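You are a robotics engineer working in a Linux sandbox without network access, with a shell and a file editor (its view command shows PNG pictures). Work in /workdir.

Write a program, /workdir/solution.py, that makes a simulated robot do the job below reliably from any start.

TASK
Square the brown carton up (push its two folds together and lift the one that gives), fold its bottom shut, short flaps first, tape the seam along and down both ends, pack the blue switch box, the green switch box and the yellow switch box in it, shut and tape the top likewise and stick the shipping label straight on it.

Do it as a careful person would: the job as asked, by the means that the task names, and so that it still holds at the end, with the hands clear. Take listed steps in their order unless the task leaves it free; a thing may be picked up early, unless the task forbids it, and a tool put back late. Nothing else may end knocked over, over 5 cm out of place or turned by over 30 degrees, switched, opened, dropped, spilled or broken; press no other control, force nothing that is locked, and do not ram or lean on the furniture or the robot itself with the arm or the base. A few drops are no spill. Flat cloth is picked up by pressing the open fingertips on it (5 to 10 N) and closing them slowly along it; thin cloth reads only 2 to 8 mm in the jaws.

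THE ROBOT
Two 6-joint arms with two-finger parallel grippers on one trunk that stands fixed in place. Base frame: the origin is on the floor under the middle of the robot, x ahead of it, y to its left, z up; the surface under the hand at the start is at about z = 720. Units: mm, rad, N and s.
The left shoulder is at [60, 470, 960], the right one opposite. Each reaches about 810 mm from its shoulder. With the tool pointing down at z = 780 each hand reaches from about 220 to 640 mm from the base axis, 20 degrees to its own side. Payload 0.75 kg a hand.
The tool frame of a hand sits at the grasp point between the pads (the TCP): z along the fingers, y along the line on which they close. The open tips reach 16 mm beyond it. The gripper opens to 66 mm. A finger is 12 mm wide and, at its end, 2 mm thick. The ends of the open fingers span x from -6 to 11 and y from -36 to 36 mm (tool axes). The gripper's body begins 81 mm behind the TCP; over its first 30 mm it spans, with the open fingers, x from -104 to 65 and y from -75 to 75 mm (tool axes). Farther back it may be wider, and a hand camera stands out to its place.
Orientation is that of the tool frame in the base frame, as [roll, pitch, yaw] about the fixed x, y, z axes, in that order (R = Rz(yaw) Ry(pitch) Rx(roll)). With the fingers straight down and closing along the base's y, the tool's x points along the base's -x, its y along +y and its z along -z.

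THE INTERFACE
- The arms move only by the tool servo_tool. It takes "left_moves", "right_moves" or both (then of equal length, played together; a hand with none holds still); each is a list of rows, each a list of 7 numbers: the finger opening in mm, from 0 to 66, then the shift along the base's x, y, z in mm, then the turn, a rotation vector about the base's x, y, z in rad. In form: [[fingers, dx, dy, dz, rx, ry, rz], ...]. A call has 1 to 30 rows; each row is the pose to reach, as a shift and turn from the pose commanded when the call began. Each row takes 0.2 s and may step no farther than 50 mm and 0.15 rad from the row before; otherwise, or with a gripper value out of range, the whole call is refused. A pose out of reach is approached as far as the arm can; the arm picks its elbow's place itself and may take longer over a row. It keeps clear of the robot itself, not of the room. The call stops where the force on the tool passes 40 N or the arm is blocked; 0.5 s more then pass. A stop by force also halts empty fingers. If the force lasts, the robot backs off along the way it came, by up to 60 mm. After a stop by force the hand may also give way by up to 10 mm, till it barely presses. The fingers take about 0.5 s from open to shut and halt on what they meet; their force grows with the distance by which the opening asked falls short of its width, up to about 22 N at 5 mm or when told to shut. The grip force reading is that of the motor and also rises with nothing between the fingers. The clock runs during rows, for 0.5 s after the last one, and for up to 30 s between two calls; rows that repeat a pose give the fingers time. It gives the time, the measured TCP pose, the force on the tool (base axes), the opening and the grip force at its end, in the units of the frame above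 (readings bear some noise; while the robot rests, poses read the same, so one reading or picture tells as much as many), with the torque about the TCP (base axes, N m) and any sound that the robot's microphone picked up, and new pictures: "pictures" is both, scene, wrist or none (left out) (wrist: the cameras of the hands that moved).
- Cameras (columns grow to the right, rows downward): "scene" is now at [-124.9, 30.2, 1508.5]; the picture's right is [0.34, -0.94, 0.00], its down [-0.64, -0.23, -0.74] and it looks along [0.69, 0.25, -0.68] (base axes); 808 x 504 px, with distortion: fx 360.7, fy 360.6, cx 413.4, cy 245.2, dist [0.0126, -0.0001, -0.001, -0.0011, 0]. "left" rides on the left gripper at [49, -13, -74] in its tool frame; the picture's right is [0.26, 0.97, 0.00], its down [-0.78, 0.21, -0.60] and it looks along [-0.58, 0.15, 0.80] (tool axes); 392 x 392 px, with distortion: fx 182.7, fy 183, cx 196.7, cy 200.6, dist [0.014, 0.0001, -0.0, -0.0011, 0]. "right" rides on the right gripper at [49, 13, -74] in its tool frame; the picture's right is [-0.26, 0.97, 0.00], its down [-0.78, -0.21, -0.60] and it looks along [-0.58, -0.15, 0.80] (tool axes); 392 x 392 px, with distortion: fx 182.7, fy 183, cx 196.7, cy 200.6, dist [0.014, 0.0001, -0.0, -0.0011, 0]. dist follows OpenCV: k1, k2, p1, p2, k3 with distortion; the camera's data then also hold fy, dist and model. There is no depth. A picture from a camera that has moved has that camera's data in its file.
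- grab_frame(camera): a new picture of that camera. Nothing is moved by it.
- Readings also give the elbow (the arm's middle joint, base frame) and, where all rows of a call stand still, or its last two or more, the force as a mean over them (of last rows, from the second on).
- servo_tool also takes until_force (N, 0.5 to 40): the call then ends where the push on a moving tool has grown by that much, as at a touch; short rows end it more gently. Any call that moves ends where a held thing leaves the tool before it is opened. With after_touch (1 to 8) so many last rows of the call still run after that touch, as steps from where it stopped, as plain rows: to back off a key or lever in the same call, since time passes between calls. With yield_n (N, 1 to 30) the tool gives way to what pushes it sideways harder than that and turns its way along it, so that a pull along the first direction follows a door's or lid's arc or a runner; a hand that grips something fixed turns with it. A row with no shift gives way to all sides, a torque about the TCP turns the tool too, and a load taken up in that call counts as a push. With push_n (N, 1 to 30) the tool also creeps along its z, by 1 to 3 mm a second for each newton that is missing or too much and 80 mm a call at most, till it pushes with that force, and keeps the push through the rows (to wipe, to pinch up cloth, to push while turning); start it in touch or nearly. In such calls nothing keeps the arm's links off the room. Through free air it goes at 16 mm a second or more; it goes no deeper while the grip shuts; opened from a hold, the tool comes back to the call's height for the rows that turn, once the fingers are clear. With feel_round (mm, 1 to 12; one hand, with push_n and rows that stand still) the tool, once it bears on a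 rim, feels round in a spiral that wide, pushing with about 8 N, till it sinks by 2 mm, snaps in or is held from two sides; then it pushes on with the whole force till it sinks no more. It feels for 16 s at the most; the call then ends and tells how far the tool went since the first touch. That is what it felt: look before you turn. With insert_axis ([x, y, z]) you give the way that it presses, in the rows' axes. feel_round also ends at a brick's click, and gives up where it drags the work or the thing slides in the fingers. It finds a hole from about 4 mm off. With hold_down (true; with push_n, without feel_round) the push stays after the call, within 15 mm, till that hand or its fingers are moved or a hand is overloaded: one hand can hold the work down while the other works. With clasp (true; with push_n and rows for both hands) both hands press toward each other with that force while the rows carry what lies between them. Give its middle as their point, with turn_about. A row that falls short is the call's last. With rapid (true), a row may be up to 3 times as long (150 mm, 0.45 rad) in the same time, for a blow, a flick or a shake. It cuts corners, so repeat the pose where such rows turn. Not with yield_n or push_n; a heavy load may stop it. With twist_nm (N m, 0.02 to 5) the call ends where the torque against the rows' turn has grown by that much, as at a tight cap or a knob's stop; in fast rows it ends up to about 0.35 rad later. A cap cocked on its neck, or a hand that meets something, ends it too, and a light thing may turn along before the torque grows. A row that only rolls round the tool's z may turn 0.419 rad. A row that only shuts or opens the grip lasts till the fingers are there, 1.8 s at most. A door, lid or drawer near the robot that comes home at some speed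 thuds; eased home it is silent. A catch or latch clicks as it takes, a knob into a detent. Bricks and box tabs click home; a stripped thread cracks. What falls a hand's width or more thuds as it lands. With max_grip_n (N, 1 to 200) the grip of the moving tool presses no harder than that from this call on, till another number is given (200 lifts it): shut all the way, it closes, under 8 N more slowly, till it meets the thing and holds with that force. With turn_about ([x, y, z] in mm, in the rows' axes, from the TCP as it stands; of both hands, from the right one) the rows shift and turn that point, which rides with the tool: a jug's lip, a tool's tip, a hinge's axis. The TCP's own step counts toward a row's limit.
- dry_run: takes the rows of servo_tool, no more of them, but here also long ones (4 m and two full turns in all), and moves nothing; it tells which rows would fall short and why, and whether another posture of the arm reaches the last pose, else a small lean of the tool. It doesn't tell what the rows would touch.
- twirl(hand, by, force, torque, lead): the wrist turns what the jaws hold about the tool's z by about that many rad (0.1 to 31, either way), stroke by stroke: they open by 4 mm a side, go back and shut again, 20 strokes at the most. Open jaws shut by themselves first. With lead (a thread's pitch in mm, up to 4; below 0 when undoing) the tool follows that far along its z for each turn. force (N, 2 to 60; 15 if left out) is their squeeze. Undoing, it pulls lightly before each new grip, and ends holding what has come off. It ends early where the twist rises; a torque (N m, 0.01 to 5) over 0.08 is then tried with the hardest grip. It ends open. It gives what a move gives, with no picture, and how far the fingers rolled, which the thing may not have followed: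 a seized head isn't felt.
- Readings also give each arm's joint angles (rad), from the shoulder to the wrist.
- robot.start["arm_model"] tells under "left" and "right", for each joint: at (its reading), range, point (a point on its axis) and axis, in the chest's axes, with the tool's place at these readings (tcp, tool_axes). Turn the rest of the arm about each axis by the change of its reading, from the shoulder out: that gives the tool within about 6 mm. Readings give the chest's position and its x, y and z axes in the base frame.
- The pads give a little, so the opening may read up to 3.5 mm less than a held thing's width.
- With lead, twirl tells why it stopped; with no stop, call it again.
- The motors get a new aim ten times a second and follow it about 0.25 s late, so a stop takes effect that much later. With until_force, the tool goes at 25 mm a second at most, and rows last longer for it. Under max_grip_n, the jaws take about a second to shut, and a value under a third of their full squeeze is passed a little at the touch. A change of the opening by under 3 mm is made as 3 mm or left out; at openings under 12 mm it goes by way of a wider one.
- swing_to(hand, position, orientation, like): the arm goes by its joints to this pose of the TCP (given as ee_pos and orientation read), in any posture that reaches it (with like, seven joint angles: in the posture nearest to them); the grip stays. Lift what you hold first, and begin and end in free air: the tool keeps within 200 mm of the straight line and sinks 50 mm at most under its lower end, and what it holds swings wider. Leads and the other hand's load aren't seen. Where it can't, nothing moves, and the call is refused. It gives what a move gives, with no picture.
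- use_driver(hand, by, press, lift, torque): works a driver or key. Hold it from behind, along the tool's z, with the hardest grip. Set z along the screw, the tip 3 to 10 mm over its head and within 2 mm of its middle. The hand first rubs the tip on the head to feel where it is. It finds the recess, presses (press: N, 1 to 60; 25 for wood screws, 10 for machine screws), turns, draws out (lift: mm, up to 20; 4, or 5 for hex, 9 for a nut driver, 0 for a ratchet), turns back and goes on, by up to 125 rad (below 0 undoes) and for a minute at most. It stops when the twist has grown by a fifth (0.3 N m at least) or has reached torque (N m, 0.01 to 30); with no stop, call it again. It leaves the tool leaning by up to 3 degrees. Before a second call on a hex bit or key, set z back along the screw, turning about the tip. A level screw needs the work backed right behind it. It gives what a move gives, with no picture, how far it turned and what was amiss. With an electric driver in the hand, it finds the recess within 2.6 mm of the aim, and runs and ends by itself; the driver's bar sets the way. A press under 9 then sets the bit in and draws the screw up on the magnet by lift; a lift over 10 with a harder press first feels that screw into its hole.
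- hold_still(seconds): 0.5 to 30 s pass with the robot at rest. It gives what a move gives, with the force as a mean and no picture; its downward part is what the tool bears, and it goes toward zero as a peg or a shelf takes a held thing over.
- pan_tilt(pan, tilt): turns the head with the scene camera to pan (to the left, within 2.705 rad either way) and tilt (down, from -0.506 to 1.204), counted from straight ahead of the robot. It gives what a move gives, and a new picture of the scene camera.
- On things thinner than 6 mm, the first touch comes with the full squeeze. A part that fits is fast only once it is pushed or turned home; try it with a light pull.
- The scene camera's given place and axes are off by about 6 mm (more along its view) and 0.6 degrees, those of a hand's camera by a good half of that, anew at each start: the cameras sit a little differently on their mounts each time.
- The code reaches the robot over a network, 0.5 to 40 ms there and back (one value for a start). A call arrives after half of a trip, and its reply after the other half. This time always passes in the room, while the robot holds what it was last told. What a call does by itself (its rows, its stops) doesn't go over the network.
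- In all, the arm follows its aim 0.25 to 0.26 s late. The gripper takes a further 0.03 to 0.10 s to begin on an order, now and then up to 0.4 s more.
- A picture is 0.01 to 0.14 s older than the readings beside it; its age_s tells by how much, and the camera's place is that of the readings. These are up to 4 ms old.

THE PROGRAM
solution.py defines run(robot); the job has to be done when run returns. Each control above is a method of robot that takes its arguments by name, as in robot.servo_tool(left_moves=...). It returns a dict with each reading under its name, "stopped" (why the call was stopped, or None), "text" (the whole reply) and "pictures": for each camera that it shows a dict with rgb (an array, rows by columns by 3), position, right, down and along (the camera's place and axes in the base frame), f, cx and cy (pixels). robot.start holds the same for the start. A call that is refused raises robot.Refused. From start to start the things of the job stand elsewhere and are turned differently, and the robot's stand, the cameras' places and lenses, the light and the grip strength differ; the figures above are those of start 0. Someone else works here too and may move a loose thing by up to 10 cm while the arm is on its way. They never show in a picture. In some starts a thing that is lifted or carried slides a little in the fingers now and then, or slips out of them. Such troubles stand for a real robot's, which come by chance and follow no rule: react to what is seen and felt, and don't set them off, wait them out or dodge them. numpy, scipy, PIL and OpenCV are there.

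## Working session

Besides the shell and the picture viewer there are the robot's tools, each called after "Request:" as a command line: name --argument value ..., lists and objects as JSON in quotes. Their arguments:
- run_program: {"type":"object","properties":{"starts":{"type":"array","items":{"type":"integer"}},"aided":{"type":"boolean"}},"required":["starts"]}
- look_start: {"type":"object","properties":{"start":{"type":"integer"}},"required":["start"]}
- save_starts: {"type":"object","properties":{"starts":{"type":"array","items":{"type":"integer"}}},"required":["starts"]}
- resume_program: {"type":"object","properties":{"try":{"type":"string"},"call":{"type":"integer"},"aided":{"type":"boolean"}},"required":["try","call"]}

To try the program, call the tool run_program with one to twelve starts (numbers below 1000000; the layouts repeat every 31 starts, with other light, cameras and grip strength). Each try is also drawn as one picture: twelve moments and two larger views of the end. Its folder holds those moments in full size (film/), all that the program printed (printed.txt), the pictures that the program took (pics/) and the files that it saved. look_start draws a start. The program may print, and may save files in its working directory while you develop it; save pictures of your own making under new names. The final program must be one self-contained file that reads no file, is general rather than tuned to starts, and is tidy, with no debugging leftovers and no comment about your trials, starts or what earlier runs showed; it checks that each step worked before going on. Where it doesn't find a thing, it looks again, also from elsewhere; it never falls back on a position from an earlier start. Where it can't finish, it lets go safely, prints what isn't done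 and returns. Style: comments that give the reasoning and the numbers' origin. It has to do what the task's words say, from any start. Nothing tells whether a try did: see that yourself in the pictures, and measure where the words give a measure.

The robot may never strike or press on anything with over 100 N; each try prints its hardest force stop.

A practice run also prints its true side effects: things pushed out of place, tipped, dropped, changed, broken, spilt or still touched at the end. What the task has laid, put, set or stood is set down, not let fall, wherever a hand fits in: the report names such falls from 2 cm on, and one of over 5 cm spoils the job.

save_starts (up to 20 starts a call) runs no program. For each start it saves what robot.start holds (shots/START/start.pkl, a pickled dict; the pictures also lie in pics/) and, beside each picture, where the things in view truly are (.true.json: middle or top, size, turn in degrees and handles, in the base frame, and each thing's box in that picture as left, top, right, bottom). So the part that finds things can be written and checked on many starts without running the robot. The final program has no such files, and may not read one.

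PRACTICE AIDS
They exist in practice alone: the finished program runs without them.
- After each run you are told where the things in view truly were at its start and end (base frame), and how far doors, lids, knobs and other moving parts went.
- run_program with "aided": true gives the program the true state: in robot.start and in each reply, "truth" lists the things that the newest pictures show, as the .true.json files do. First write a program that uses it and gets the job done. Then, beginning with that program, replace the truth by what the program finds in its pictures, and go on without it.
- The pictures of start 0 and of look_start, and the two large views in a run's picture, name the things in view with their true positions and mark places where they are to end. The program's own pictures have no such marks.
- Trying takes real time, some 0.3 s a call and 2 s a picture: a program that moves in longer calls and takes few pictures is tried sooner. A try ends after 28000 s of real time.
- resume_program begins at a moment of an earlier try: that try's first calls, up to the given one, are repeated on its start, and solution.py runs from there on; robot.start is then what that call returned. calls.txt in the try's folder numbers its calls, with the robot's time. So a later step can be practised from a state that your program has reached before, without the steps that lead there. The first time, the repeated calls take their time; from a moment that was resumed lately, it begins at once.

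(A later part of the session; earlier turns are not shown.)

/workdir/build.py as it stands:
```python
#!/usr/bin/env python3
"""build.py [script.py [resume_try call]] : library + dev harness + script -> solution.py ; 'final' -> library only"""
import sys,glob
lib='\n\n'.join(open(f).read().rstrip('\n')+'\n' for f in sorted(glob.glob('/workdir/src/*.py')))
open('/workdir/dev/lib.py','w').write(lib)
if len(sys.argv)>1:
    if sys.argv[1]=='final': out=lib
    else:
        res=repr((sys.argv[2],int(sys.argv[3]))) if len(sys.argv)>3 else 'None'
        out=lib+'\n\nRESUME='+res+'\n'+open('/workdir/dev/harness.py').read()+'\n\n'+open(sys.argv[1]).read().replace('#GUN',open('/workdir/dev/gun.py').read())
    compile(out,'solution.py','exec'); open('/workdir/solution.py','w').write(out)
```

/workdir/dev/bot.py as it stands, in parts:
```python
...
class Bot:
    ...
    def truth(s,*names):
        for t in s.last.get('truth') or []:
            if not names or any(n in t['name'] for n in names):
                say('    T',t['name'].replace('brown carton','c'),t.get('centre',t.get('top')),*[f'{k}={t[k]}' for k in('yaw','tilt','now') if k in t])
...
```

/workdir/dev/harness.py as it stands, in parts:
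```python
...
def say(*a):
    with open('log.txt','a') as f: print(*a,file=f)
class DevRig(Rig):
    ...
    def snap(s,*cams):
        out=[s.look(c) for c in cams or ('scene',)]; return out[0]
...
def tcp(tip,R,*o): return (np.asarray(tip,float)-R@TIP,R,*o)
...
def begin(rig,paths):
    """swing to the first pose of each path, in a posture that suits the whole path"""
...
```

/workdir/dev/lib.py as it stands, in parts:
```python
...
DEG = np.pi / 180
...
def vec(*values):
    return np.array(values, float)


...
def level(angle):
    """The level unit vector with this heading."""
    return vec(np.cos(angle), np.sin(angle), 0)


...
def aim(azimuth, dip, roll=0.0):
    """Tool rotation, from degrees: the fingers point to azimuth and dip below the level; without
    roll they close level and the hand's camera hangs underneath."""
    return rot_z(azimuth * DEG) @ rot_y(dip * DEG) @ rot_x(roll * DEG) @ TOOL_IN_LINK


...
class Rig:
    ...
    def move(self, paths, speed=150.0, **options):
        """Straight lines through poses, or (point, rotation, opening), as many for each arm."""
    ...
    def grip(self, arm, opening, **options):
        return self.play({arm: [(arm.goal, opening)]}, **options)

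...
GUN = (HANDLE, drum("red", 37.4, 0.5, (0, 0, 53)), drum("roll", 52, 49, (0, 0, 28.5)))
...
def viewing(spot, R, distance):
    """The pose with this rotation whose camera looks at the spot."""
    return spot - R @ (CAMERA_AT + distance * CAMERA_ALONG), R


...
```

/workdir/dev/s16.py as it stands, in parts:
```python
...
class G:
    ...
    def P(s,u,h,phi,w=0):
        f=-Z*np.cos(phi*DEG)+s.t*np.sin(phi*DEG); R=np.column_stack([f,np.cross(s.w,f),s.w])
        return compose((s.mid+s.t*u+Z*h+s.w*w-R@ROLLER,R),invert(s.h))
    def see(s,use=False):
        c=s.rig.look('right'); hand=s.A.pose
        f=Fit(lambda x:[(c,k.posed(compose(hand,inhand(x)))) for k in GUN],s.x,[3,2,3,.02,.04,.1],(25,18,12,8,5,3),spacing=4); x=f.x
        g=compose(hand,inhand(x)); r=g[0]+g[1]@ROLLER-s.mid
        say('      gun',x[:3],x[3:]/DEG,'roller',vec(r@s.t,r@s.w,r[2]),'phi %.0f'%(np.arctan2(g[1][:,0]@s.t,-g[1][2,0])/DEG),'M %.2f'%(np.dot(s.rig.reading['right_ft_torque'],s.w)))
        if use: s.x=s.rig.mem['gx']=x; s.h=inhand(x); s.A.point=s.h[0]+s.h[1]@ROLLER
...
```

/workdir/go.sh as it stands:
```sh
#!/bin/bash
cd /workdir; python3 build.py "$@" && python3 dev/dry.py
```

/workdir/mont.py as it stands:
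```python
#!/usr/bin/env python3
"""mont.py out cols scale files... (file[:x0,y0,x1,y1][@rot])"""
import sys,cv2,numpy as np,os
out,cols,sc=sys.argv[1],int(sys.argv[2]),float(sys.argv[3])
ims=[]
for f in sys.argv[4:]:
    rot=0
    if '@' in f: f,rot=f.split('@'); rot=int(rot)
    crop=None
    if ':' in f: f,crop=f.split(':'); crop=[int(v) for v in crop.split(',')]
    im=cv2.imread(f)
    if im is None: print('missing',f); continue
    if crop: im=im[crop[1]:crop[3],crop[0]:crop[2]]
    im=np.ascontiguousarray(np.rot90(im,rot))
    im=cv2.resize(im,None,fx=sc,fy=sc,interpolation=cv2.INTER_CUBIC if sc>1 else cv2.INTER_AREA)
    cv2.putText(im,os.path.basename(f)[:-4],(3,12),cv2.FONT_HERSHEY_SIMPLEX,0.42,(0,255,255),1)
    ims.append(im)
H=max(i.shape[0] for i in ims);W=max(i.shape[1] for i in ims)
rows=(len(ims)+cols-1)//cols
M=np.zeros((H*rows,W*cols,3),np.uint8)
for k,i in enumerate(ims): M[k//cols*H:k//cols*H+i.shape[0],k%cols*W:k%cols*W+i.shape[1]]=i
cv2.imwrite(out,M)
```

```bash
cd /workdir; for r in 026 027; do echo "== $r"; cut -c1-150 runs/${r}_start1/log.txt | grep -v "^#.* r tip" | tail -26; done; python3 mont.py v/a.png 2 1.5 runs/044_start1/c224_scene.png:250,90,430,230 $(ls runs/038_start1/c*_left.png | tail -1)
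```

```text
== 026
#108 t117.2 l tip[ 426.9 -114.4  906.4] e[-0.1  0.8 -4.2] a[ 0.5 -0.2 -0.2] F[-3.9 13.2  1.8] w50.1 
   T#109 wall [90.2] bottom FLBR ? -0 0 -0 top ? -0 0 -0 ([327.0, -229.0, 837.0], -89.0, 53)
      tips in carton [array([-113.6,    3.1,  116.4]), array([115.6,  -0. , 121. ])]
#110 t119.3 l tip[ 435.5 -109.3  887.1] e[-2.3 -1.3 -1.3] a[ 0.2 -0.9 -0.4] F[-4.4 13.   1.2] w50.0 
   T#111 wall [89.8] bottom FLBR ? -0 0 -0 top ? -0 0 -0 ([313.0, -222.0, 886.0], -90.0, 89)
      tips in carton [array([-112. ,    3.5,  115.6]), array([116.5,  -0.7, 121.6])]
   T#113 wall [89.8] bottom FLBR ? -0 0 -0 top ? -0 0 -0 ([314.0, -222.0, 887.0], -90.0, 89)
      tips in carton [array([-112.8,    3.4,  117.1]), array([116.1,  -0.4, 121.6])]
#114 t127.0 l tip[ 439.5 -106.8  886.2] e[ 1.5  1.2 -2.2] a[-0.1 -0.   0. ] F[ 4.5  5.4 -3.8] w50.0 
dip 5
   T#115 wall [91.8] bottom FLBR 1 -0 0 -0 top ? -0 0 -0 ([313.0, -220.0, 888.0], -92.0, 90)
      tips in carton [array([-116.7,    3.3,  116.2]), array([112.7,  -0.7, 121.8])]
#116 t128.2 l tip[ 441.6 -105.4  887.9] e[ 3.5  2.6 -0.6] a[-0.3 -0.5  0.3] F[ 3.6  5.4 -4. ] w50.0 
dip 10
   T#117 wall [92.1] bottom FLBR 1 -0 0 -0 top ? -0 0 -0 ([314.0, -219.0, 887.0], -92.0, 90)
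      tips in carton [array([-117.9,    2.1,  116.2]), array([112.2,  -0.1, 122. ])]
#118 t129.2 l tip[ 443.6 -103.   888.1] e[ 5.4  5.  -0.4] a[-0.2 -0.5  0.6] F[ 1.   9.  -2.5] w49.9 
dip 14
   T#119 wall [92.9] bottom FLBR 1 -0 0 -0 top 1 -0 0 -0 ([315.0, -219.0, 888.0], -93.0, 90)
      tips in carton [array([-120.3,    2.5,  117.1]), array([111. ,  -0.5, 121.8])]
#120 t130.2 l tip[ 437.7 -108.7  889.3] e[-0.3 -0.7  0.8] a[-0.3 -0.2  0.1] F[ 1.4  3.1 -3.1] w50.1 
dip 18
   T#121 wall [110.2] bottom FLBR 1 -0 0 -0 top 1 0 0 -0 ([299.0, -217.0, 851.0], -111.0, 90)
      tips in carton [array([-147.4,  -37.9,   87. ]), array([ 58.1, -37.1, 161.1])]
real time 34 cpu 1
== 027
   T#116 wall [57.8] bottom FLBR 1 -0 0 -0 top ? -0 1 -0 ([335.0, -229.0, 851.0], -53.0, 90)
[ 274.  -139.3  851.1] [ 566.2 -301.   851.6] -28.94507112737154
   q l[1.54, 0.76, 1.4, -1.45, 0.91, 2.0] rNone
#117 t124.7 l tip[439.  -36.9 910.5] e[ 1.   1.2 -0.6] a[-0.2 -0.1 -0. ] F[ 3.5 -3.7 -1.5] w50.0 
Traceback (most recent call last):
  File "solution.py", line 792, in run
    try: main(rig)
         ~~~~^^^^^
  File "solution.py", line 836, in main
    goto(rig,{x:(v[0]+Z*60,v[1]) for x,v in h.items()}); rig.move(P_(rig,h))
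    ~~~~^^^^^^^^^^^^^^^^^^^^^^^^^^^^^^^^^^^^^^^^^^^^^^^
  File "solution.py", line 800, in goto
    rig.swing({a:a.solve(*g[:2]) for a,g in goals.items()})
                 ~~~~~~~^^^^^^^^
  File "solution.py", line 209, in solve
    raise Failed(f"the {self.side} hand cannot reach {np.round(p)}")
<run_path>.Failed: the right hand cannot reach [ 605. -329.  944.]

real time 4 cpu 1
```

View /workdir/v/a.png

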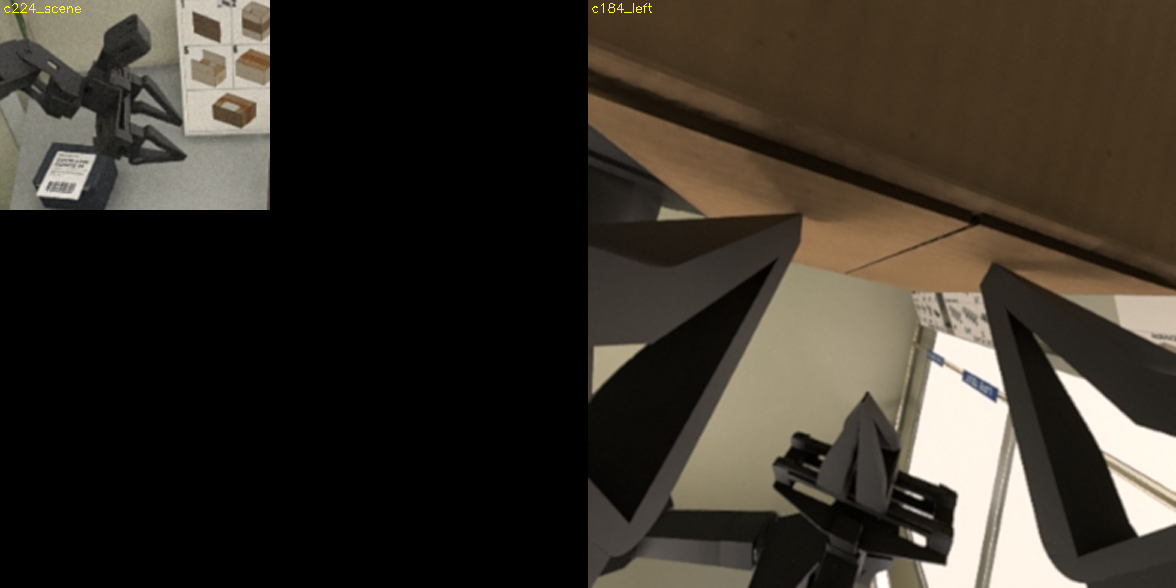

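```bash
cd /workdir; cat > dev/s18.py <<'EOF'
#GUN
def main(rig):
    L,A=rig.arms; t=level(82.3*DEG); g=G(rig,vec(400,-236,903.75),t); P=g.P
    rig.move({A:[P(50,12,10),P(70,12,30)]},60,push={A:-Z*3}); g.see()
    for phi in (38,44,50,56,62):
        rig.move({A:[P(70,12+max(0,phi-48)*0.35,phi)]},40,push={A:-Z*3}); say('phi',phi); g.see()
        if rig.reply.get('heard') or 'heard' in rig.last: break
    rig.move({A:[P(85,45,30)]},60); g.see()
    rig.move({A:[P(-40,45,-50,52)]},100); g.see(True)
    for d in (-2,0,2,4,6,9,12):
        rig.move({A:[P(-40,20,-50,52),P(-40,12-d,-50,52)]},30,rest=2); say('depth',d); g.see()
        rig.move({A:[P(10,12-d,-50,52)]},60); rip='rip' in str(rig.last.split('heard')[1:]); g.see()
        rig.move({A:[P(20,35,-50,52)]},60); g.see()
        if rip: break
    rig.snap()
EOF
./go.sh dev/s18.py 044_start1 225 | grep -v "gun \[" 
```

```text
phi 38
phi 44
phi 50
phi 56
phi 62
depth -2
depth 0
depth 2
depth 4
depth 6
depth 9
depth 12
```

Request:
resume_program --try "044_start1" --call 225

```text
start 1: the program ran to its end; ended at 325 s after 59 calls; force stops 0; side effects: ship gun is still touched; picture: runs/045_start1/film.png
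truly, at the start (base frame, mm): blue switch box middle [446.0, 123.0, 743.0], turned 10.0 degrees; brown carton inside top [331.0, -77.0, 803.0], turned -87.0 degrees; green switch box middle [434.0, 207.0, 743.0], turned 2.0 degrees; yellow switch box middle [428.0, 296.0, 743.0], turned 9.0 degrees; shipping label middle [609.0, 221.0, 795.0], turned -105.0 degrees; brown carton left wall middle [373.0, -44.0, 728.0], turned to 2.0 degrees (shut 90.0, open 0.0); brown carton left bottom flap middle [286.0, -49.0, 728.0], turned to 0.0 degrees (shut 90.0, open 0.0); brown carton front bottom flap middle [284.0, -80.0, 722.0], turned to 0.0 degrees (shut 90.0, open 0.0); brown carton left top flap middle [461.0, -39.0, 728.0], turned to 0.0 degrees (shut 90.0, open 0.0); brown carton front top flap middle [466.0, -69.0, 722.0], turned to 0.0 degrees (shut 90.0, open 0.0); brown carton back wall middle [385.0, -234.0, 731.0], turned to 178.0 degrees (shut 90.0, open 0.0); brown carton back bottom flap middle [293.0, -239.0, 731.0], turned to 0.0 degrees (shut 90.0, open 0.0); brown carton back top flap middle [476.0, -229.0, 731.0], turned to 0.0 degrees (shut 90.0, open 0.0); label feeder middle [634.0, 214.0, 757.0], turned -105.0 degrees
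truly, at the end (base frame, mm): brown carton middle [312.0, -226.0, 851.0], turned -98.0 degrees; blue switch box middle [446.0, 123.0, 743.0], turned 10.0 degrees; brown carton inside top [393.0, -237.0, 896.0], turned -98.0 degrees; green switch box middle [434.0, 207.0, 743.0], turned 2.0 degrees; yellow switch box middle [428.0, 296.0, 743.0], turned 9.0 degrees; shipping label middle [609.0, 221.0, 795.0], turned -105.0 degrees; red tape gun middle [356.0, -132.0, 1071.0], turned -98.0 degrees; brown carton left bottom flap middle [403.0, -165.0, 898.0], turned to 89.7 degrees (shut 90.0, open 0.0); brown carton front bottom flap middle [353.0, -231.0, 902.0], turned to 90.0 degrees (shut 90.0, open 0.0); brown carton left wall middle [408.0, -125.0, 851.0], turned to 90.4 degrees (shut 90.0, open 0.0); brown carton back bottom flap middle [434.0, -241.0, 902.0], turned to 90.0 degrees (shut 90.0, open 0.0); brown carton right bottom flap middle [384.0, -307.0, 898.0], turned to 89.7 degrees (shut 90.0, open 0.0); brown carton back wall middle [475.0, -246.0, 851.0], turned to 89.6 degrees (shut 90.0, open 0.0); brown carton left top flap middle [408.0, -125.0, 764.0], turned to -0.0 degrees (shut 90.0, open 0.0); brown carton front top flap middle [313.0, -226.0, 760.0], turned to 0.7 degrees (shut 90.0, open 0.0)
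truly, parts that move: brown carton left wall turns from 90 (shut) to 0 (open) degrees: 2 at the start, 2 to 90.4 on the way, 90.4 at the end; brown carton left bottom flap turns from 90 (shut) to 0 (open) degrees: 0 at the start, 0 to 90 on the way, 89.7 at the end; brown carton front bottom flap turns from 90 (shut) to 0 (open) degrees: 0 at the start, 0 to 90.3 on the way, 90 at the end; brown carton left top flap turns from 90 (shut) to 0 (open) degrees: 0 at the start, 0 to 0 on the way, -0 at the end; brown carton front top flap turns from 90 (shut) to 0 (open) degrees: 0 at the start, -1.2 to 1.2 on the way, 0.7 at the end; brown carton back wall turns from 90 (shut) to 0 (open) degrees: 178 at the start, 89.6 to 178 on the way, 89.6 at the end; brown carton back bottom flap turns from 90 (shut) to 0 (open) degrees: 0 at the start, 0 to 90.3 on the way, 90 at the end; brown carton back top flap turns from 90 (shut) to 0 (open) degrees: 0 at the start, 0 to 0 on the way, 0 at the end
```

```bash
cd /workdir; cut -c1-120 runs/045_start1/log.txt | grep -v "^#"; python3 mont.py v/a.png 8 1.3 $(ls runs/045_start1/c*_right.png | head -24 | sed 's/$/:170,270,310,392/')
```

```text
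   ! heard: rip, rip
      gun [-1.8 -1.5  0.6] [ 0.8  2.6 -0.7] roller [71.3 -8.9 13.3] phi 31 M -0.08
phi 38
      gun [-3.3 -1.6 -0.6] [ 1.4  2.9 -0.4] roller [72.  -7.9 13.2] phi 39 M -0.23
phi 44
      gun [-2.8 -2.1 -0. ] [0.9 1.3 0. ] roller [73.7 -7.7 23. ] phi 45 M -0.13
phi 50
      gun [-2.4 -1.8  0.2] [ 1.  -2.4  0.2] roller [71.  -4.2 39.5] phi 54 M -0.32
phi 56
      gun [ 0.3 -1.7 -1.5] [ 0.4 -3.8  3.5] roller [72.2  0.4 62.1] phi 65 M -0.57
phi 62
      gun [ 0.4 -2.  -1.9] [ 0.2 -5.4  4.7] roller [62.  -0.6 81.9] phi 74 M -0.73
      gun [-0.8 -1.8 -1. ] [ 1.  -0.7  0.7] roller [87.7  4.5 49.4] phi 31 M 0.11
   ! heard: snap
      gun [-2.5 -1.1  0.8] [ 0.9 -0.3  0.5] roller [-32.9  53.4  36.8] phi -47 M -0.32
depth -2
      gun [-4.4 -0.6  0.8] [ 1.1 -0.1  0.6] roller [-37.8  52.6  10.1] phi -49 M -0.26
      gun [-2.8 -1.   0.5] [ 1.3 -0.2  0.6] roller [12.9 52.9 10.9] phi -48 M -0.24
      gun [-3.5 -0.9  0.7] [1.1 0.  0.7] roller [22.4 50.9 33.9] phi -48 M -0.29
depth 0
      gun [-4.2 -0.5  0.7] [ 1.2 -0.1  0.7] roller [-40.   52.1  10. ] phi -49 M 0.01
      gun [-4.8 -1.3  0.9] [1.1 0.  0.6] roller [ 7.2 50.6  9.4] phi -50 M -0.02
      gun [-4.1 -1.5  0.5] [ 1.  -0.   0.6] roller [22.9 50.1 30.2] phi -48 M -0.32
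depth 2
      gun [-3.7 -0.8  0.7] [1.2 0.  0.8] roller [-39.7  51.8   9.8] phi -50 M 0.04
      gun [-4.9 -0.6  1.3] [ 0.8 -0.   0.8] roller [ 7.9 50.4  8.9] phi -50 M -0.02
      gun [-4.1 -0.9  0.5] [1.1 0.  0.6] roller [22.6 51.1 32.1] phi -48 M -0.30
depth 4
      gun [-4.4 -0.9  1. ] [ 1.  -0.   0.7] roller [-42.   50.2   9.7] phi -50 M 0.09
      gun [-4.9 -0.8  1. ] [1.  0.1 0.7] roller [ 6.2 49.9  9. ] phi -50 M 0.01
      gun [-3.3 -0.7  0.6] [ 1.2 -0.1  0.6] roller [24.8 49.7 32.3] phi -48 M -0.28
depth 6
      gun [-4.3 -0.7  1. ] [ 0.9 -0.1  0.6] roller [-41.5  49.8   9.9] phi -51 M 0.16
      gun [-4.7 -1.   0.7] [ 1.1 -0.   0.6] roller [ 4.5 50.6  9.6] phi -51 M 0.25
      gun [-3.3 -0.8  0.8] [ 1.  -0.3  0.5] roller [23.5 53.9 31.6] phi -48 M -0.30
depth 9
      gun [-3.9 -1.   0.7] [ 1.4 -0.1  0.3] roller [-42.9  49.5   9.7] phi -52 M 0.36
      gun [-3.3 -0.8  0.9] [ 1.4 -0.2  0. ] roller [ 1.3 50.6 10.2] phi -52 M 0.32
      gun [-4.6 -0.7  1.5] [ 1.2 -0.3  0.1] roller [20.  52.1 33. ] phi -48 M -0.27
depth 12
      gun [-4.7 -0.6  1.7] [ 1.4 -0.5 -0.3] roller [-47.8  49.6   9.9] phi -53 M 0.48
      gun [-5.4 -1.4  1.2] [ 1.3 -0.4 -0.4] roller [-1.7 49.8  9.4] phi -53 M 0.41
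      gun [-3.4 -0.9  0.8] [ 1.5 -0.5 -0.4] roller [20.7 52.2 34. ] phi -49 M -0.27
real time 120 cpu 4
```

View /workdir/v/a.png

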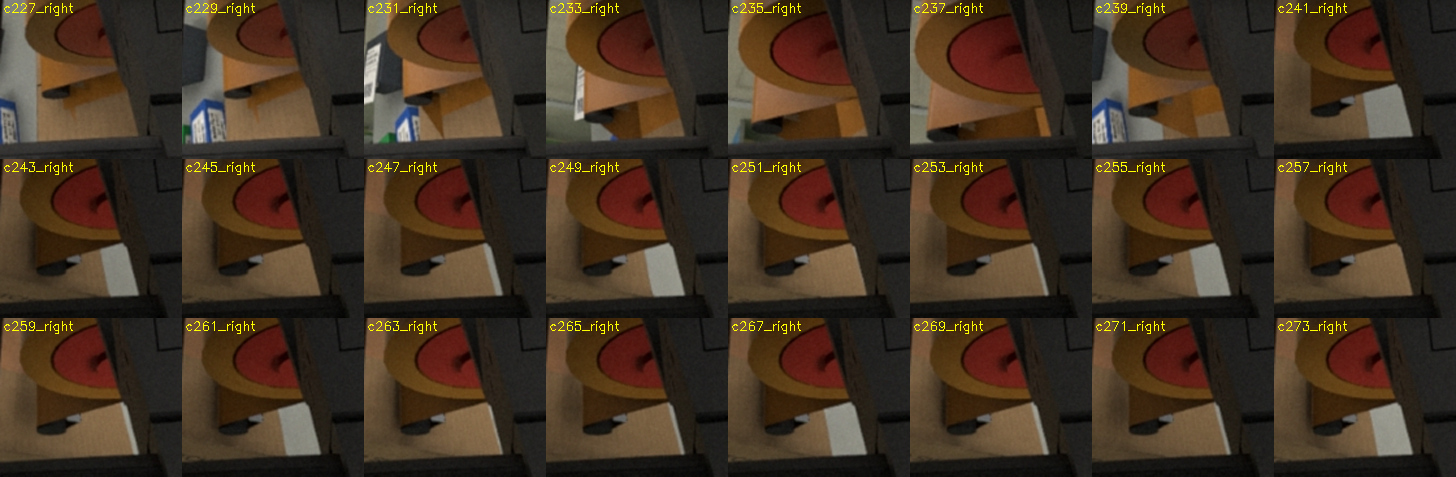

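```bash
cd /workdir; cat > dev/s18.py <<'EOF'
#GUN
def main(rig):
    L,A=rig.arms; t=level(82.3*DEG); g=G(rig,vec(397,-235,903.75),t); P=g.P
    def rip(): return 'rip' in str(rig.last.split('heard')[1:])
    def view():
        rig.move({A:[P(-190,110,10,0)]},150); rig.snap()
    view()
    for phi,w,u0,u1,ds in ((0,52,-40,10,(0,2,4)),(-50,0,65,110,(4,9,12)),(0,0,65,110,(0,2,4))):
        for d in ds:
            rig.move({A:[P(u0,45,phi,w)]},150)
            rig.move({A:[P(u0,20,phi,w),P(u0,12-d,phi,w)]},30,rest=2); say('phi',phi,'w',w,'depth',d); g.see()
            rig.move({A:[P(u1,12-d,phi,w)]},60); r=rip()
            rig.move({A:[P(u1+10,35,phi,w)]},60); g.see()
            if r: break
        if r: break
    view()
EOF
./go.sh dev/s18.py 045_start1 284 | grep -v "gun \[" 
```

```text
phi 0 w 52 depth 0
phi 0 w 52 depth 2
phi 0 w 52 depth 4
phi -50 w 0 depth 4
phi -50 w 0 depth 9
phi -50 w 0 depth 12
phi 0 w 0 depth 0
phi 0 w 0 depth 2
phi 0 w 0 depth 4
```

Request:
resume_program --try "045_start1" --call 284

```text
start 1: the program ran to its end; ended at 371 s after 40 calls; force stops 0; side effects: ship gun is still touched; picture: runs/046_start1/film.png
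truly, at the start (base frame, mm): blue switch box middle [446.0, 123.0, 743.0], turned 10.0 degrees; brown carton inside top [331.0, -77.0, 803.0], turned -87.0 degrees; green switch box middle [434.0, 207.0, 743.0], turned 2.0 degrees; yellow switch box middle [428.0, 296.0, 743.0], turned 9.0 degrees; shipping label middle [609.0, 221.0, 795.0], turned -105.0 degrees; brown carton left wall middle [373.0, -44.0, 728.0], turned to 2.0 degrees (shut 90.0, open 0.0); brown carton left bottom flap middle [286.0, -49.0, 728.0], turned to 0.0 degrees (shut 90.0, open 0.0); brown carton front bottom flap middle [284.0, -80.0, 722.0], turned to 0.0 degrees (shut 90.0, open 0.0); brown carton left top flap middle [461.0, -39.0, 728.0], turned to 0.0 degrees (shut 90.0, open 0.0); brown carton front top flap middle [466.0, -69.0, 722.0], turned to 0.0 degrees (shut 90.0, open 0.0); brown carton back wall middle [385.0, -234.0, 731.0], turned to 178.0 degrees (shut 90.0, open 0.0); brown carton back bottom flap middle [293.0, -239.0, 731.0], turned to 0.0 degrees (shut 90.0, open 0.0); brown carton back top flap middle [476.0, -229.0, 731.0], turned to 0.0 degrees (shut 90.0, open 0.0); label feeder middle [634.0, 214.0, 757.0], turned -105.0 degrees
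truly, at the end (base frame, mm): brown carton middle [313.0, -227.0, 851.0], turned -98.0 degrees; blue switch box middle [446.0, 123.0, 743.0], turned 10.0 degrees; brown carton inside top [394.0, -238.0, 896.0], turned -98.0 degrees; green switch box middle [434.0, 207.0, 743.0], turned 2.0 degrees; yellow switch box middle [428.0, 296.0, 743.0], turned 9.0 degrees; shipping label middle [609.0, 221.0, 795.0], turned -105.0 degrees; red tape gun middle [352.0, -498.0, 1147.0], turned 80.0 degrees; brown carton right bottom flap middle [384.0, -308.0, 898.0], turned to 89.7 degrees (shut 90.0, open 0.0); brown carton right wall middle [379.0, -348.0, 851.0], turned to 90.4 degrees (shut 90.0, open 0.0); brown carton front bottom flap middle [353.0, -233.0, 902.0], turned to 90.0 degrees (shut 90.0, open 0.0); brown carton back bottom flap middle [435.0, -242.0, 902.0], turned to 89.9 degrees (shut 90.0, open 0.0); brown carton back wall middle [475.0, -247.0, 851.0], turned to 89.6 degrees (shut 90.0, open 0.0); brown carton left bottom flap middle [403.0, -167.0, 898.0], turned to 89.7 degrees (shut 90.0, open 0.0)
truly, parts that move: brown carton left wall turns from 90 (shut) to 0 (open) degrees: 2 at the start, 2 to 90.4 on the way, 90.4 at the end; brown carton left bottom flap turns from 90 (shut) to 0 (open) degrees: 0 at the start, 0 to 90 on the way, 89.7 at the end; brown carton front bottom flap turns from 90 (shut) to 0 (open) degrees: 0 at the start, 0 to 90.3 on the way, 90 at the end; brown carton left top flap turns from 90 (shut) to 0 (open) degrees: 0 at the start, 0 to 0 on the way, -0 at the end; brown carton front top flap turns from 90 (shut) to 0 (open) degrees: 0 at the start, -1.2 to 1.2 on the way, 0.3 at the end; brown carton back wall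 turns from 90 (shut) to 0 (open) degrees: 178 at the start, 89.6 to 178 on the way, 89.6 at the end; brown carton back bottom flap turns from 90 (shut) to 0 (open) degrees: 0 at the start, 0 to 90.3 on the way, 89.9 at the end; brown carton back top flap turns from 90 (shut) to 0 (open) degrees: 0 at the start, -1.7 to 0.5 on the way, -0.7 at the end
```

```bash
cd /workdir; cut -c1-120 runs/046_start1/log.txt ; python3 mont.py v/a.png 2 3.5 $(ls runs/046_start1/c*_scene.png | sed 's/$/:400,150,580,300/')
```

```text
#285 R 372 -492 1204 e -0 -2 4 a -0 -0 -0 F 0 -1 -5 w22 |  
#287 R 347 -304 1140 e 1 -3 -4 a 1 0 0 F -2 -3 -5 w22 |  
#288 R 346 -301 1110 e 1 0 -0 a 0 0 -0 F -0 0 -4 w22 |  
phi 0 w 52 depth 0
      gun [-2.9 -0.9  0.9] [ 0.9 -0.9 -0.7] roller [-42.1  53.9  11.1] phi -1 M -0.04
#290 R 351 -253 1109 e -1 -1 -2 a 0 0 -0 F 0 -2 -4 w22 |  
#291 R 352 -244 1134 e -1 -1 1 a 1 -0 -0 F -1 0 -6 w22 |  
      gun [-3.7 -1.8  0.7] [ 0.8 -0.9 -0.6] roller [18.4 55.1 34.5] phi -0 M -0.09
#293 R 343 -302 1146 e -3 -1 2 a 1 -0 0 F 0 2 -4 w22 |  
#294 R 345 -302 1108 e -0 -0 0 a 1 -0 -0 F 0 1 -1 w22 |  
phi 0 w 52 depth 2
      gun [-2.7 -1.7  0.4] [ 1.1 -0.8 -0.6] roller [-40.8  54.5   9.8] phi -0 M -0.14
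#296 R 353 -253 1109 e 1 -1 0 a 1 -0 -0 F -1 -3 -4 w22 |  
#297 R 353 -245 1135 e 0 -2 2 a 1 -0 -0 F 1 1 -6 w22 |  
      gun [-3.5 -1.7  1. ] [ 0.6 -1.  -0.7] roller [17.5 53.5 35.9] phi -0 M -0.08
#299 R 344 -303 1147 e -1 -2 3 a 1 -0 0 F -0 2 -4 w22 |  
#300 R 346 -302 1108 e 0 0 2 a 1 -0 -0 F -1 -0 0 w22 |  
phi 0 w 52 depth 4
      gun [-3.3 -1.2  1.5] [ 0.6 -1.  -0.8] roller [-40.8  52.4   9.2] phi -0 M -0.12
#302 R 354 -252 1108 e 2 0 2 a 1 -0 -0 F -1 -3 -1 w22 |  
#303 R 355 -244 1133 e 2 -2 -1 a 1 -0 -0 F 0 0 -6 w22 |  
      gun [-3.1 -1.9  0.9] [ 0.7 -0.9 -0.7] roller [18.  51.7 33.7] phi -0 M -0.11
#305 R 433 -45 1098 e 1 0 -1 a 2 -0 0 F -2 -4 -4 w22 |  
#306 R 433 -45 1063 e 1 0 1 a 0 -0 0 F -1 0 -0 w22 |  
phi -50 w 0 depth 4
      gun [-3.8 -0.7  1.2] [ 1.6 -0.3 -0.1] roller [63.2 -1.5  9.5] phi -50 M -0.01
#308 R 437 0 1062 e -1 1 -0 a 0 -0 0 F -3 -4 -2 w22 |  
#309 R 439 9 1089 e -1 -1 -0 a 2 -0 0 F -2 -5 -4 w22 |  
      gun [-3.8 -2.2  1.3] [ 1.6 -0.6 -0.5] roller [121.3   1.7  31.2] phi -49 M -0.27
#311 R 436 -49 1102 e 4 -3 3 a 2 -0 -0 F 3 5 -4 w22 |  
   ! heard: rip
#312 R 433 -44 1062 e 1 1 5 a -1 -1 0 F 0 1 3 w22 |  
phi -50 w 0 depth 9
      gun [-4.5 -1.1  1.1] [ 1.5 -0.3 -0.2] roller [60.8 -2.6  9.4] phi -51 M 0.19
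#314 R 437 -0 1061 e -1 -0 4 a -1 -1 0 F -1 -4 -0 w22 |  
   ! heard: rip
#315 R 438 10 1086 e -1 1 -3 a 2 -0 0 F -2 -5 -5 w22 |  
      gun [-4.2 -0.8  1.3] [ 1.4 -0.4 -0.2] roller [122.3   1.7  28. ] phi -49 M -0.30
#317 R 435 -46 1103 e 2 -0 4 a 2 -0 -0 F 2 6 -4 w22 |  
   ! heard: snap, rip
#318 R 433 -46 1061 e 0 -1 6 a -1 -1 0 F 1 0 3 w22 |  
phi -50 w 0 depth 12
      gun [-3.9 -1.5  0.8] [ 1.6 -0.4 -0.2] roller [58.4 -2.1  9.7] phi -52 M 0.35
   ! heard: rip
#320 R 438 -3 1058 e -0 -3 4 a -2 -0 -0 F -2 -5 1 w22 |  
#321 R 441 9 1088 e 1 0 -1 a 2 -0 0 F -2 -5 -4 w22 |  
      gun [-4.7 -1.1  1.5] [ 1.6 -0.3 -0.3] roller [121.6  -0.6  29.6] phi -49 M -0.29
   ! heard: snap
#323 R 370 -491 1201 e -2 -1 1 a -0 -0 -0 F 1 -0 -5 w22 |  
real time 83 cpu 2
```

View /workdir/v/a.png

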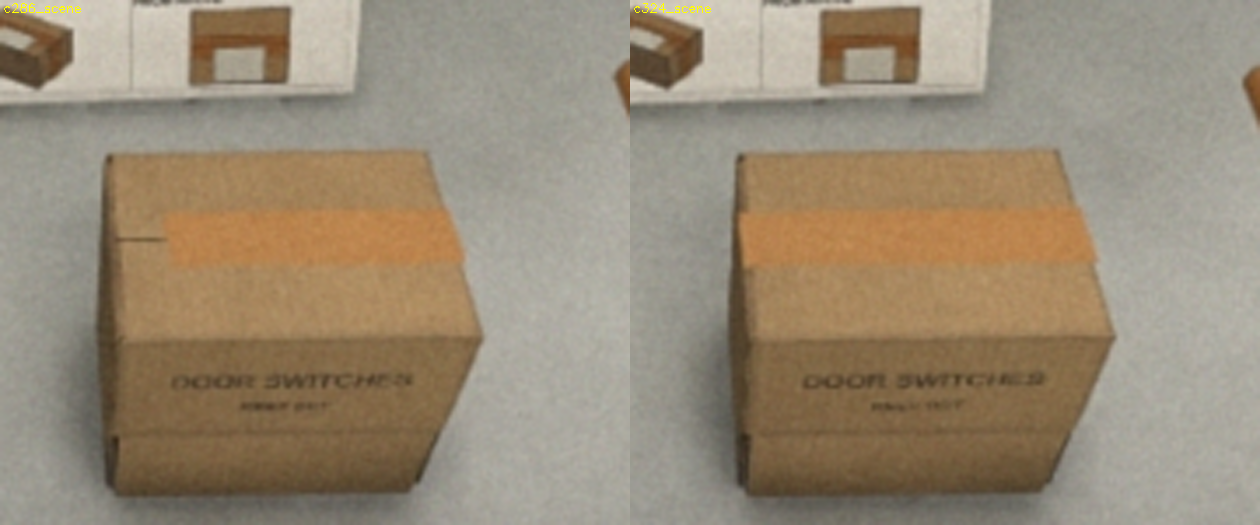

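```bash
cd /workdir; cat > dev/s19.py <<'EOF'
def main(rig):
    L,A=rig.arms
    spot=vec(590,228,790)
    for az,dip,roll,d in ((-15,45,180,170),(-75,50,180,190),(-15,80,0,150)):
        p,R=viewing(spot,aim(az,dip,roll),d)
        if roll==180: p,R=viewing(spot,aim(az,dip-60,roll),d)
        say(p)
        begin(rig,{L:[(p,R)]}); rig.snap('left'); say(rig.truth.get('shipping label'),rig.truth.get('label feeder'))
        rig.move({L:[(p+Z*80,R)]})
EOF
./go.sh dev/s19.py 046_start1 324 
```

```text
[518.2 247.2 821.4]
   plan left [0.57, 1.02, 2.01, -2.84, 1.72, -0.04] 0.21
None None
[566.9 314.3 836.4]
   plan left [-0.07, 1.07, 1.49, 1.82, 1.61, 0.57] 0.16
None None
[545.9 239.8 830.2]
   plan left [0.45, 0.67, 1.35, -0.04, 0.95, 0.21] 0.55
None None
```

```bash
cd /workdir; cat > dev/s19.py <<'EOF'
def main(rig):
    L,A=rig.arms
    spot=vec(590,228,790)
    for az,dip,roll,d in ((-15,55,0,230),(-70,62,0,200),(-15,85,0,150)):
        p,R=viewing(spot,aim(az,dip,roll),d)
        say(p)
        begin(rig,{L:[(p+Z*60,R)]}); rig.move({L:[(p,R)]}); rig.snap('left'); say(rig.truth.get('shipping label'),rig.truth.get('label feeder'))
        rig.move({L:[(p+Z*80,R)]})
EOF
./go.sh dev/s19.py 046_start1 324 
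```

```text
[461.  262.6 833.6]
   plan left [0.55, 0.16, 2.09, -0.51, 0.34, 0.73] 1.01
None None
[555.6 322.4 836.2]
   plan left [0.13, 0.49, 1.5, 0.53, 0.98, -1.36] 0.74
None None
[549.4 238.9 834. ]
   plan left [0.45, 0.66, 1.13, -0.02, 1.26, 0.19] 0.56
None None
```

Request:
resume_program --try "046_start1" --call 324 --aided true

```text
start 1: the program ran to its end; ended at 386 s after 12 calls; force stops 0; side effects: ship gun is still touched; picture: runs/047_start1/film.png
truly, at the start (base frame, mm): blue switch box middle [446.0, 123.0, 743.0], turned 10.0 degrees; brown carton inside top [331.0, -77.0, 803.0], turned -87.0 degrees; green switch box middle [434.0, 207.0, 743.0], turned 2.0 degrees; yellow switch box middle [428.0, 296.0, 743.0], turned 9.0 degrees; shipping label middle [609.0, 221.0, 795.0], turned -105.0 degrees; brown carton left wall middle [373.0, -44.0, 728.0], turned to 2.0 degrees (shut 90.0, open 0.0); brown carton left bottom flap middle [286.0, -49.0, 728.0], turned to 0.0 degrees (shut 90.0, open 0.0); brown carton front bottom flap middle [284.0, -80.0, 722.0], turned to 0.0 degrees (shut 90.0, open 0.0); brown carton left top flap middle [461.0, -39.0, 728.0], turned to 0.0 degrees (shut 90.0, open 0.0); brown carton front top flap middle [466.0, -69.0, 722.0], turned to 0.0 degrees (shut 90.0, open 0.0); brown carton back wall middle [385.0, -234.0, 731.0], turned to 178.0 degrees (shut 90.0, open 0.0); brown carton back bottom flap middle [293.0, -239.0, 731.0], turned to 0.0 degrees (shut 90.0, open 0.0); brown carton back top flap middle [476.0, -229.0, 731.0], turned to 0.0 degrees (shut 90.0, open 0.0); label feeder middle [634.0, 214.0, 757.0], turned -105.0 degrees
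truly, at the end (base frame, mm): brown carton middle [313.0, -227.0, 851.0], turned -98.0 degrees; blue switch box middle [446.0, 123.0, 743.0], turned 10.0 degrees; brown carton inside top [394.0, -238.0, 896.0], turned -98.0 degrees; green switch box middle [434.0, 207.0, 743.0], turned 2.0 degrees; yellow switch box middle [428.0, 296.0, 743.0], turned 9.0 degrees; shipping label middle [609.0, 221.0, 795.0], turned -105.0 degrees; red tape gun middle [352.0, -496.0, 1150.0], turned 79.0 degrees; label feeder middle [634.0, 214.0, 757.0], turned -105.0 degrees; brown carton right bottom flap middle [384.0, -308.0, 898.0], turned to 89.7 degrees (shut 90.0, open 0.0); brown carton right wall middle [379.0, -348.0, 851.0], turned to 90.4 degrees (shut 90.0, open 0.0); brown carton front bottom flap middle [353.0, -233.0, 902.0], turned to 90.0 degrees (shut 90.0, open 0.0); brown carton left wall middle [409.0, -126.0, 851.0], turned to 90.4 degrees (shut 90.0, open 0.0); brown carton back bottom flap middle [435.0, -242.0, 902.0], turned to 89.9 degrees (shut 90.0, open 0.0); brown carton left top flap middle [409.0, -126.0, 764.0], turned to -0.0 degrees (shut 90.0, open 0.0); brown carton left bottom flap middle [403.0, -167.0, 898.0], turned to 89.7 degrees (shut 90.0, open 0.0)
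truly, parts that move: brown carton left wall turns from 90 (shut) to 0 (open) degrees: 2 at the start, 2 to 90.4 on the way, 90.4 at the end; brown carton left bottom flap turns from 90 (shut) to 0 (open) degrees: 0 at the start, 0 to 89.7 on the way, 89.7 at the end; brown carton front bottom flap turns from 90 (shut) to 0 (open) degrees: 0 at the start, 0 to 90 on the way, 90 at the end; brown carton left top flap turns from 90 (shut) to 0 (open) degrees: 0 at the start, 0 to 0 on the way, -0 at the end; brown carton front top flap turns from 90 (shut) to 0 (open) degrees: 0 at the start, 0 to 0.7 on the way, 0.3 at the end; brown carton back wall turns from 90 (shut) to 0 (open) degrees: 178 at the start, 178 to 178 on the way, 178 at the end; brown carton back bottom flap turns from 90 (shut) to 0 (open) degrees: 0 at the start, 0 to 90 on the way, 89.9 at the end; brown carton back top flap turns from 90 (shut) to 0 (open) degrees: 0 at the start, 0 to 0 on the way, 0 at the end
```

```bash
cd /workdir; tail -3 runs/047_start1/log.txt | cut -c1-600 ; python3 mont.py v/a.png 3 2.4 $(ls runs/047_start1/c*_left.png | sed 's/$/:100,110,300,300/')
```

```text
{'name': 'shipping label', 'centre': [609.0, 221.0, 795.0], 'size': [76.0, 114.0, 0.0], 'yaw': -105.0, 'tilt': 0, 'foot_top_z': [794.0, 796.0], 'n': 335} {'name': 'label feeder', 'centre': [634.0, 214.0, 757.0], 'size': [120.0, 118.0, 75.0], 'yaw': -105.0, 'tilt': 0, 'foot_top_z': [720.0, 795.0], 'n': 335}
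#336 L 549 237 897 e 0 -2 -1 a 0 -0 -0 F -0 -0 -2 w66 |  
real time 19 cpu 1
```

View /workdir/v/a.png

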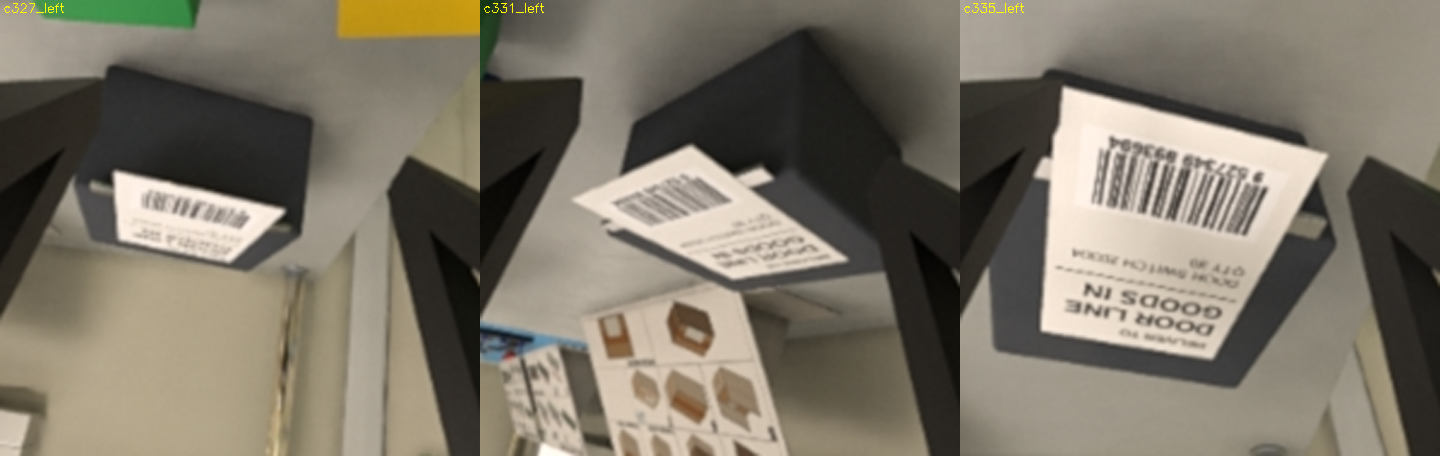

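```bash
cd /workdir; cat > dev/s20.py <<'EOF'
def main(rig):
    L,A=rig.arms
    def lab(c='left'):
        rig.snap(c); t=rig.truth.get('shipping label'); say('     label',{k:v for k,v in t.items() if k in('centre','yaw','tilt','foot_top_z','n','size')})
    g=vec(405.9,-446,737); R=aim(-5,90)
    begin(rig,{A:[tcp(g+Z*300,R),tcp(g,R)]}); rig.move({A:[tcp(g+Z*40,R)]}); rig.move({A:[tcp(g+Z*1,R)]},40); A.load=None; rig.grip(A,50,rest=2); rig.move({A:[tcp(g+Z*200,R)]})
    d=level(-15*DEG); end=vec(613,222,795)-57*d
    H=lambda s,h,op,dip=26:tcp(end+s*d+h*Z,aim(-15,dip,90),op)
    t=level(-98*DEG); n=level(-8*DEG); mid=vec(397,-237,904)-40*n
    S=lambda u,h,op,dip=20:tcp(mid+u*t+h*Z,aim(-98,dip,90),op)
    L.opening=24
    begin(rig,{L:[H(-30,90,24),H(-20,0,24),H(16,0,24),H(0,180,0),S(-41,60,0),S(-41,5,0)]})
    rig.move({L:[H(-20,4,24)]},80); rig.move({L:[H(16,0,24)]},30); lab()
    rig.grip(L,0,rest=2); lab(); rig.snap()
    rig.move({L:[H(16,15,0)]},20); lab()
    rig.move({L:[H(5,40,0)]},30); lab(); rig.snap()
    rig.move({L:[H(-20,180,0)]},80); lab(); rig.snap()
    rig.move({L:[S(-41,70,0)]},100); lab(); rig.snap()
    rig.move({L:[S(-41,30,0)]},30); lab(); rig.snap()
    rig.move({L:[S(-41,6,0)]},30); lab(); rig.snap()
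    rig.grip(L,14,rest=2); lab()
    rig.move({L:[S(-80,10,14)]},30); lab(); rig.snap()
    rig.move({L:[S(-140,90,14)]},60); lab(); rig.snap()
EOF
./go.sh dev/s20.py 047_start1 336 | head -5
```

```text
   plan right [0.07, -0.03, 1.64, -0.0, 1.54, 0.16] 0.64
   plan left [0.56, 0.34, 2.17, 0.55, -0.54, -1.92] 0.26
     label {'centre': [609.0, 221.0, 795.0], 'size': [76.0, 114.0, 0.0], 'yaw': -105.0, 'tilt': 0, 'foot_top_z': [794.0, 796.0], 'n': 347}
     label {'centre': [609.0, 221.0, 795.0], 'size': [76.0, 114.0, 0.0], 'yaw': -105.0, 'tilt': 0, 'foot_top_z': [794.0, 796.0], 'n': 349}
     label {'centre': [609.0, 221.0, 795.0], 'size': [76.0, 114.0, 0.0], 'yaw': -105.0, 'tilt': 0, 'foot_top_z': [794.0, 796.0], 'n': 352}
```

Request:
resume_program --try "047_start1" --call 336 --aided true

```text
start 1: the program ran to its end; ended at 436 s after 39 calls; force stops 0; side effects: ship label is still touched; picture: runs/048_start1/film.png
truly, at the start (base frame, mm): blue switch box middle [446.0, 123.0, 743.0], turned 10.0 degrees; brown carton inside top [331.0, -77.0, 803.0], turned -87.0 degrees; green switch box middle [434.0, 207.0, 743.0], turned 2.0 degrees; yellow switch box middle [428.0, 296.0, 743.0], turned 9.0 degrees; shipping label middle [609.0, 221.0, 795.0], turned -105.0 degrees; brown carton left wall middle [373.0, -44.0, 728.0], turned to 2.0 degrees (shut 90.0, open 0.0); brown carton left bottom flap middle [286.0, -49.0, 728.0], turned to 0.0 degrees (shut 90.0, open 0.0); brown carton front bottom flap middle [284.0, -80.0, 722.0], turned to 0.0 degrees (shut 90.0, open 0.0); brown carton left top flap middle [461.0, -39.0, 728.0], turned to 0.0 degrees (shut 90.0, open 0.0); brown carton front top flap middle [466.0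, -69.0, 722.0], turned to 0.0 degrees (shut 90.0, open 0.0); brown carton back wall middle [385.0, -234.0, 731.0], turned to 178.0 degrees (shut 90.0, open 0.0); brown carton back bottom flap middle [293.0, -239.0, 731.0], turned to 0.0 degrees (shut 90.0, open 0.0); brown carton back top flap middle [476.0, -229.0, 731.0], turned to 0.0 degrees (shut 90.0, open 0.0); label feeder middle [634.0, 214.0, 757.0], turned -105.0 degrees
truly, at the end (base frame, mm): brown carton middle [343.0, -37.0, 878.0], turned -139.0 degrees; blue switch box middle [446.0, 123.0, 743.0], turned 10.0 degrees; brown carton inside top [401.0, -103.0, 908.0], turned -139.0 degrees; green switch box middle [434.0, 207.0, 743.0], turned 2.0 degrees; yellow switch box middle [428.0, 296.0, 743.0], turned 9.0 degrees; shipping label middle [354.0, -97.0, 962.0], turned 131.0 degrees; brown carton front bottom flap middle [375.0, -74.0, 921.0], turned to 90.0 degrees (shut 90.0, open 0.0); brown carton right bottom flap middle [347.0, -150.0, 910.0], turned to 89.7 degrees (shut 90.0, open 0.0); brown carton back bottom flap middle [429.0, -134.0, 907.0], turned to 89.8 degrees (shut 90.0, open 0.0); brown carton right wall middle [312.0, -170.0, 864.0], turned to 90.3 degrees (shut 90.0, open 0.0); brown carton front top flap middle [333.0, -25.0, 788.0], turned to 0.4 degrees (shut 90.0, open 0.0); red tape gun middle [451.0, -433.0, 749.0], turned -6.0 degrees; brown carton right top flap middle [301.0, -159.0, 778.0], turned to 0.0 degrees (shut 90.0, open 0.0); brown carton back top flap middle [439.0, -146.0, 760.0], turned to -0.5 degrees (shut 90.0, open 0.0)
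truly, parts that move: brown carton left wall turns from 90 (shut) to 0 (open) degrees: 2 at the start, 2 to 90.4 on the way, 90.3 at the end; brown carton left bottom flap turns from 90 (shut) to 0 (open) degrees: 0 at the start, 0 to 89.7 on the way, 89.7 at the end; brown carton front bottom flap turns from 90 (shut) to 0 (open) degrees: 0 at the start, 0 to 90 on the way, 90 at the end; brown carton left top flap turns from 90 (shut) to 0 (open) degrees: 0 at the start, -0.1 to 0 on the way, -0.1 at the end; brown carton front top flap turns from 90 (shut) to 0 (open) degrees: 0 at the start, 0 to 0.4 on the way, 0.4 at the end; brown carton back wall turns from 90 (shut) to 0 (open) degrees: 178 at the start, 89.6 to 178 on the way, 89.6 at the end; brown carton back bottom flap turns from 90 (shut) to 0 (open) degrees: 0 at the start, 0 to 89.9 on the way, 89.8 at the end; brown carton back top flap turns from 90 (shut) to 0 (open) degrees: 0 at the start, -0.7 to 0 on the way, -0.5 at the end
```

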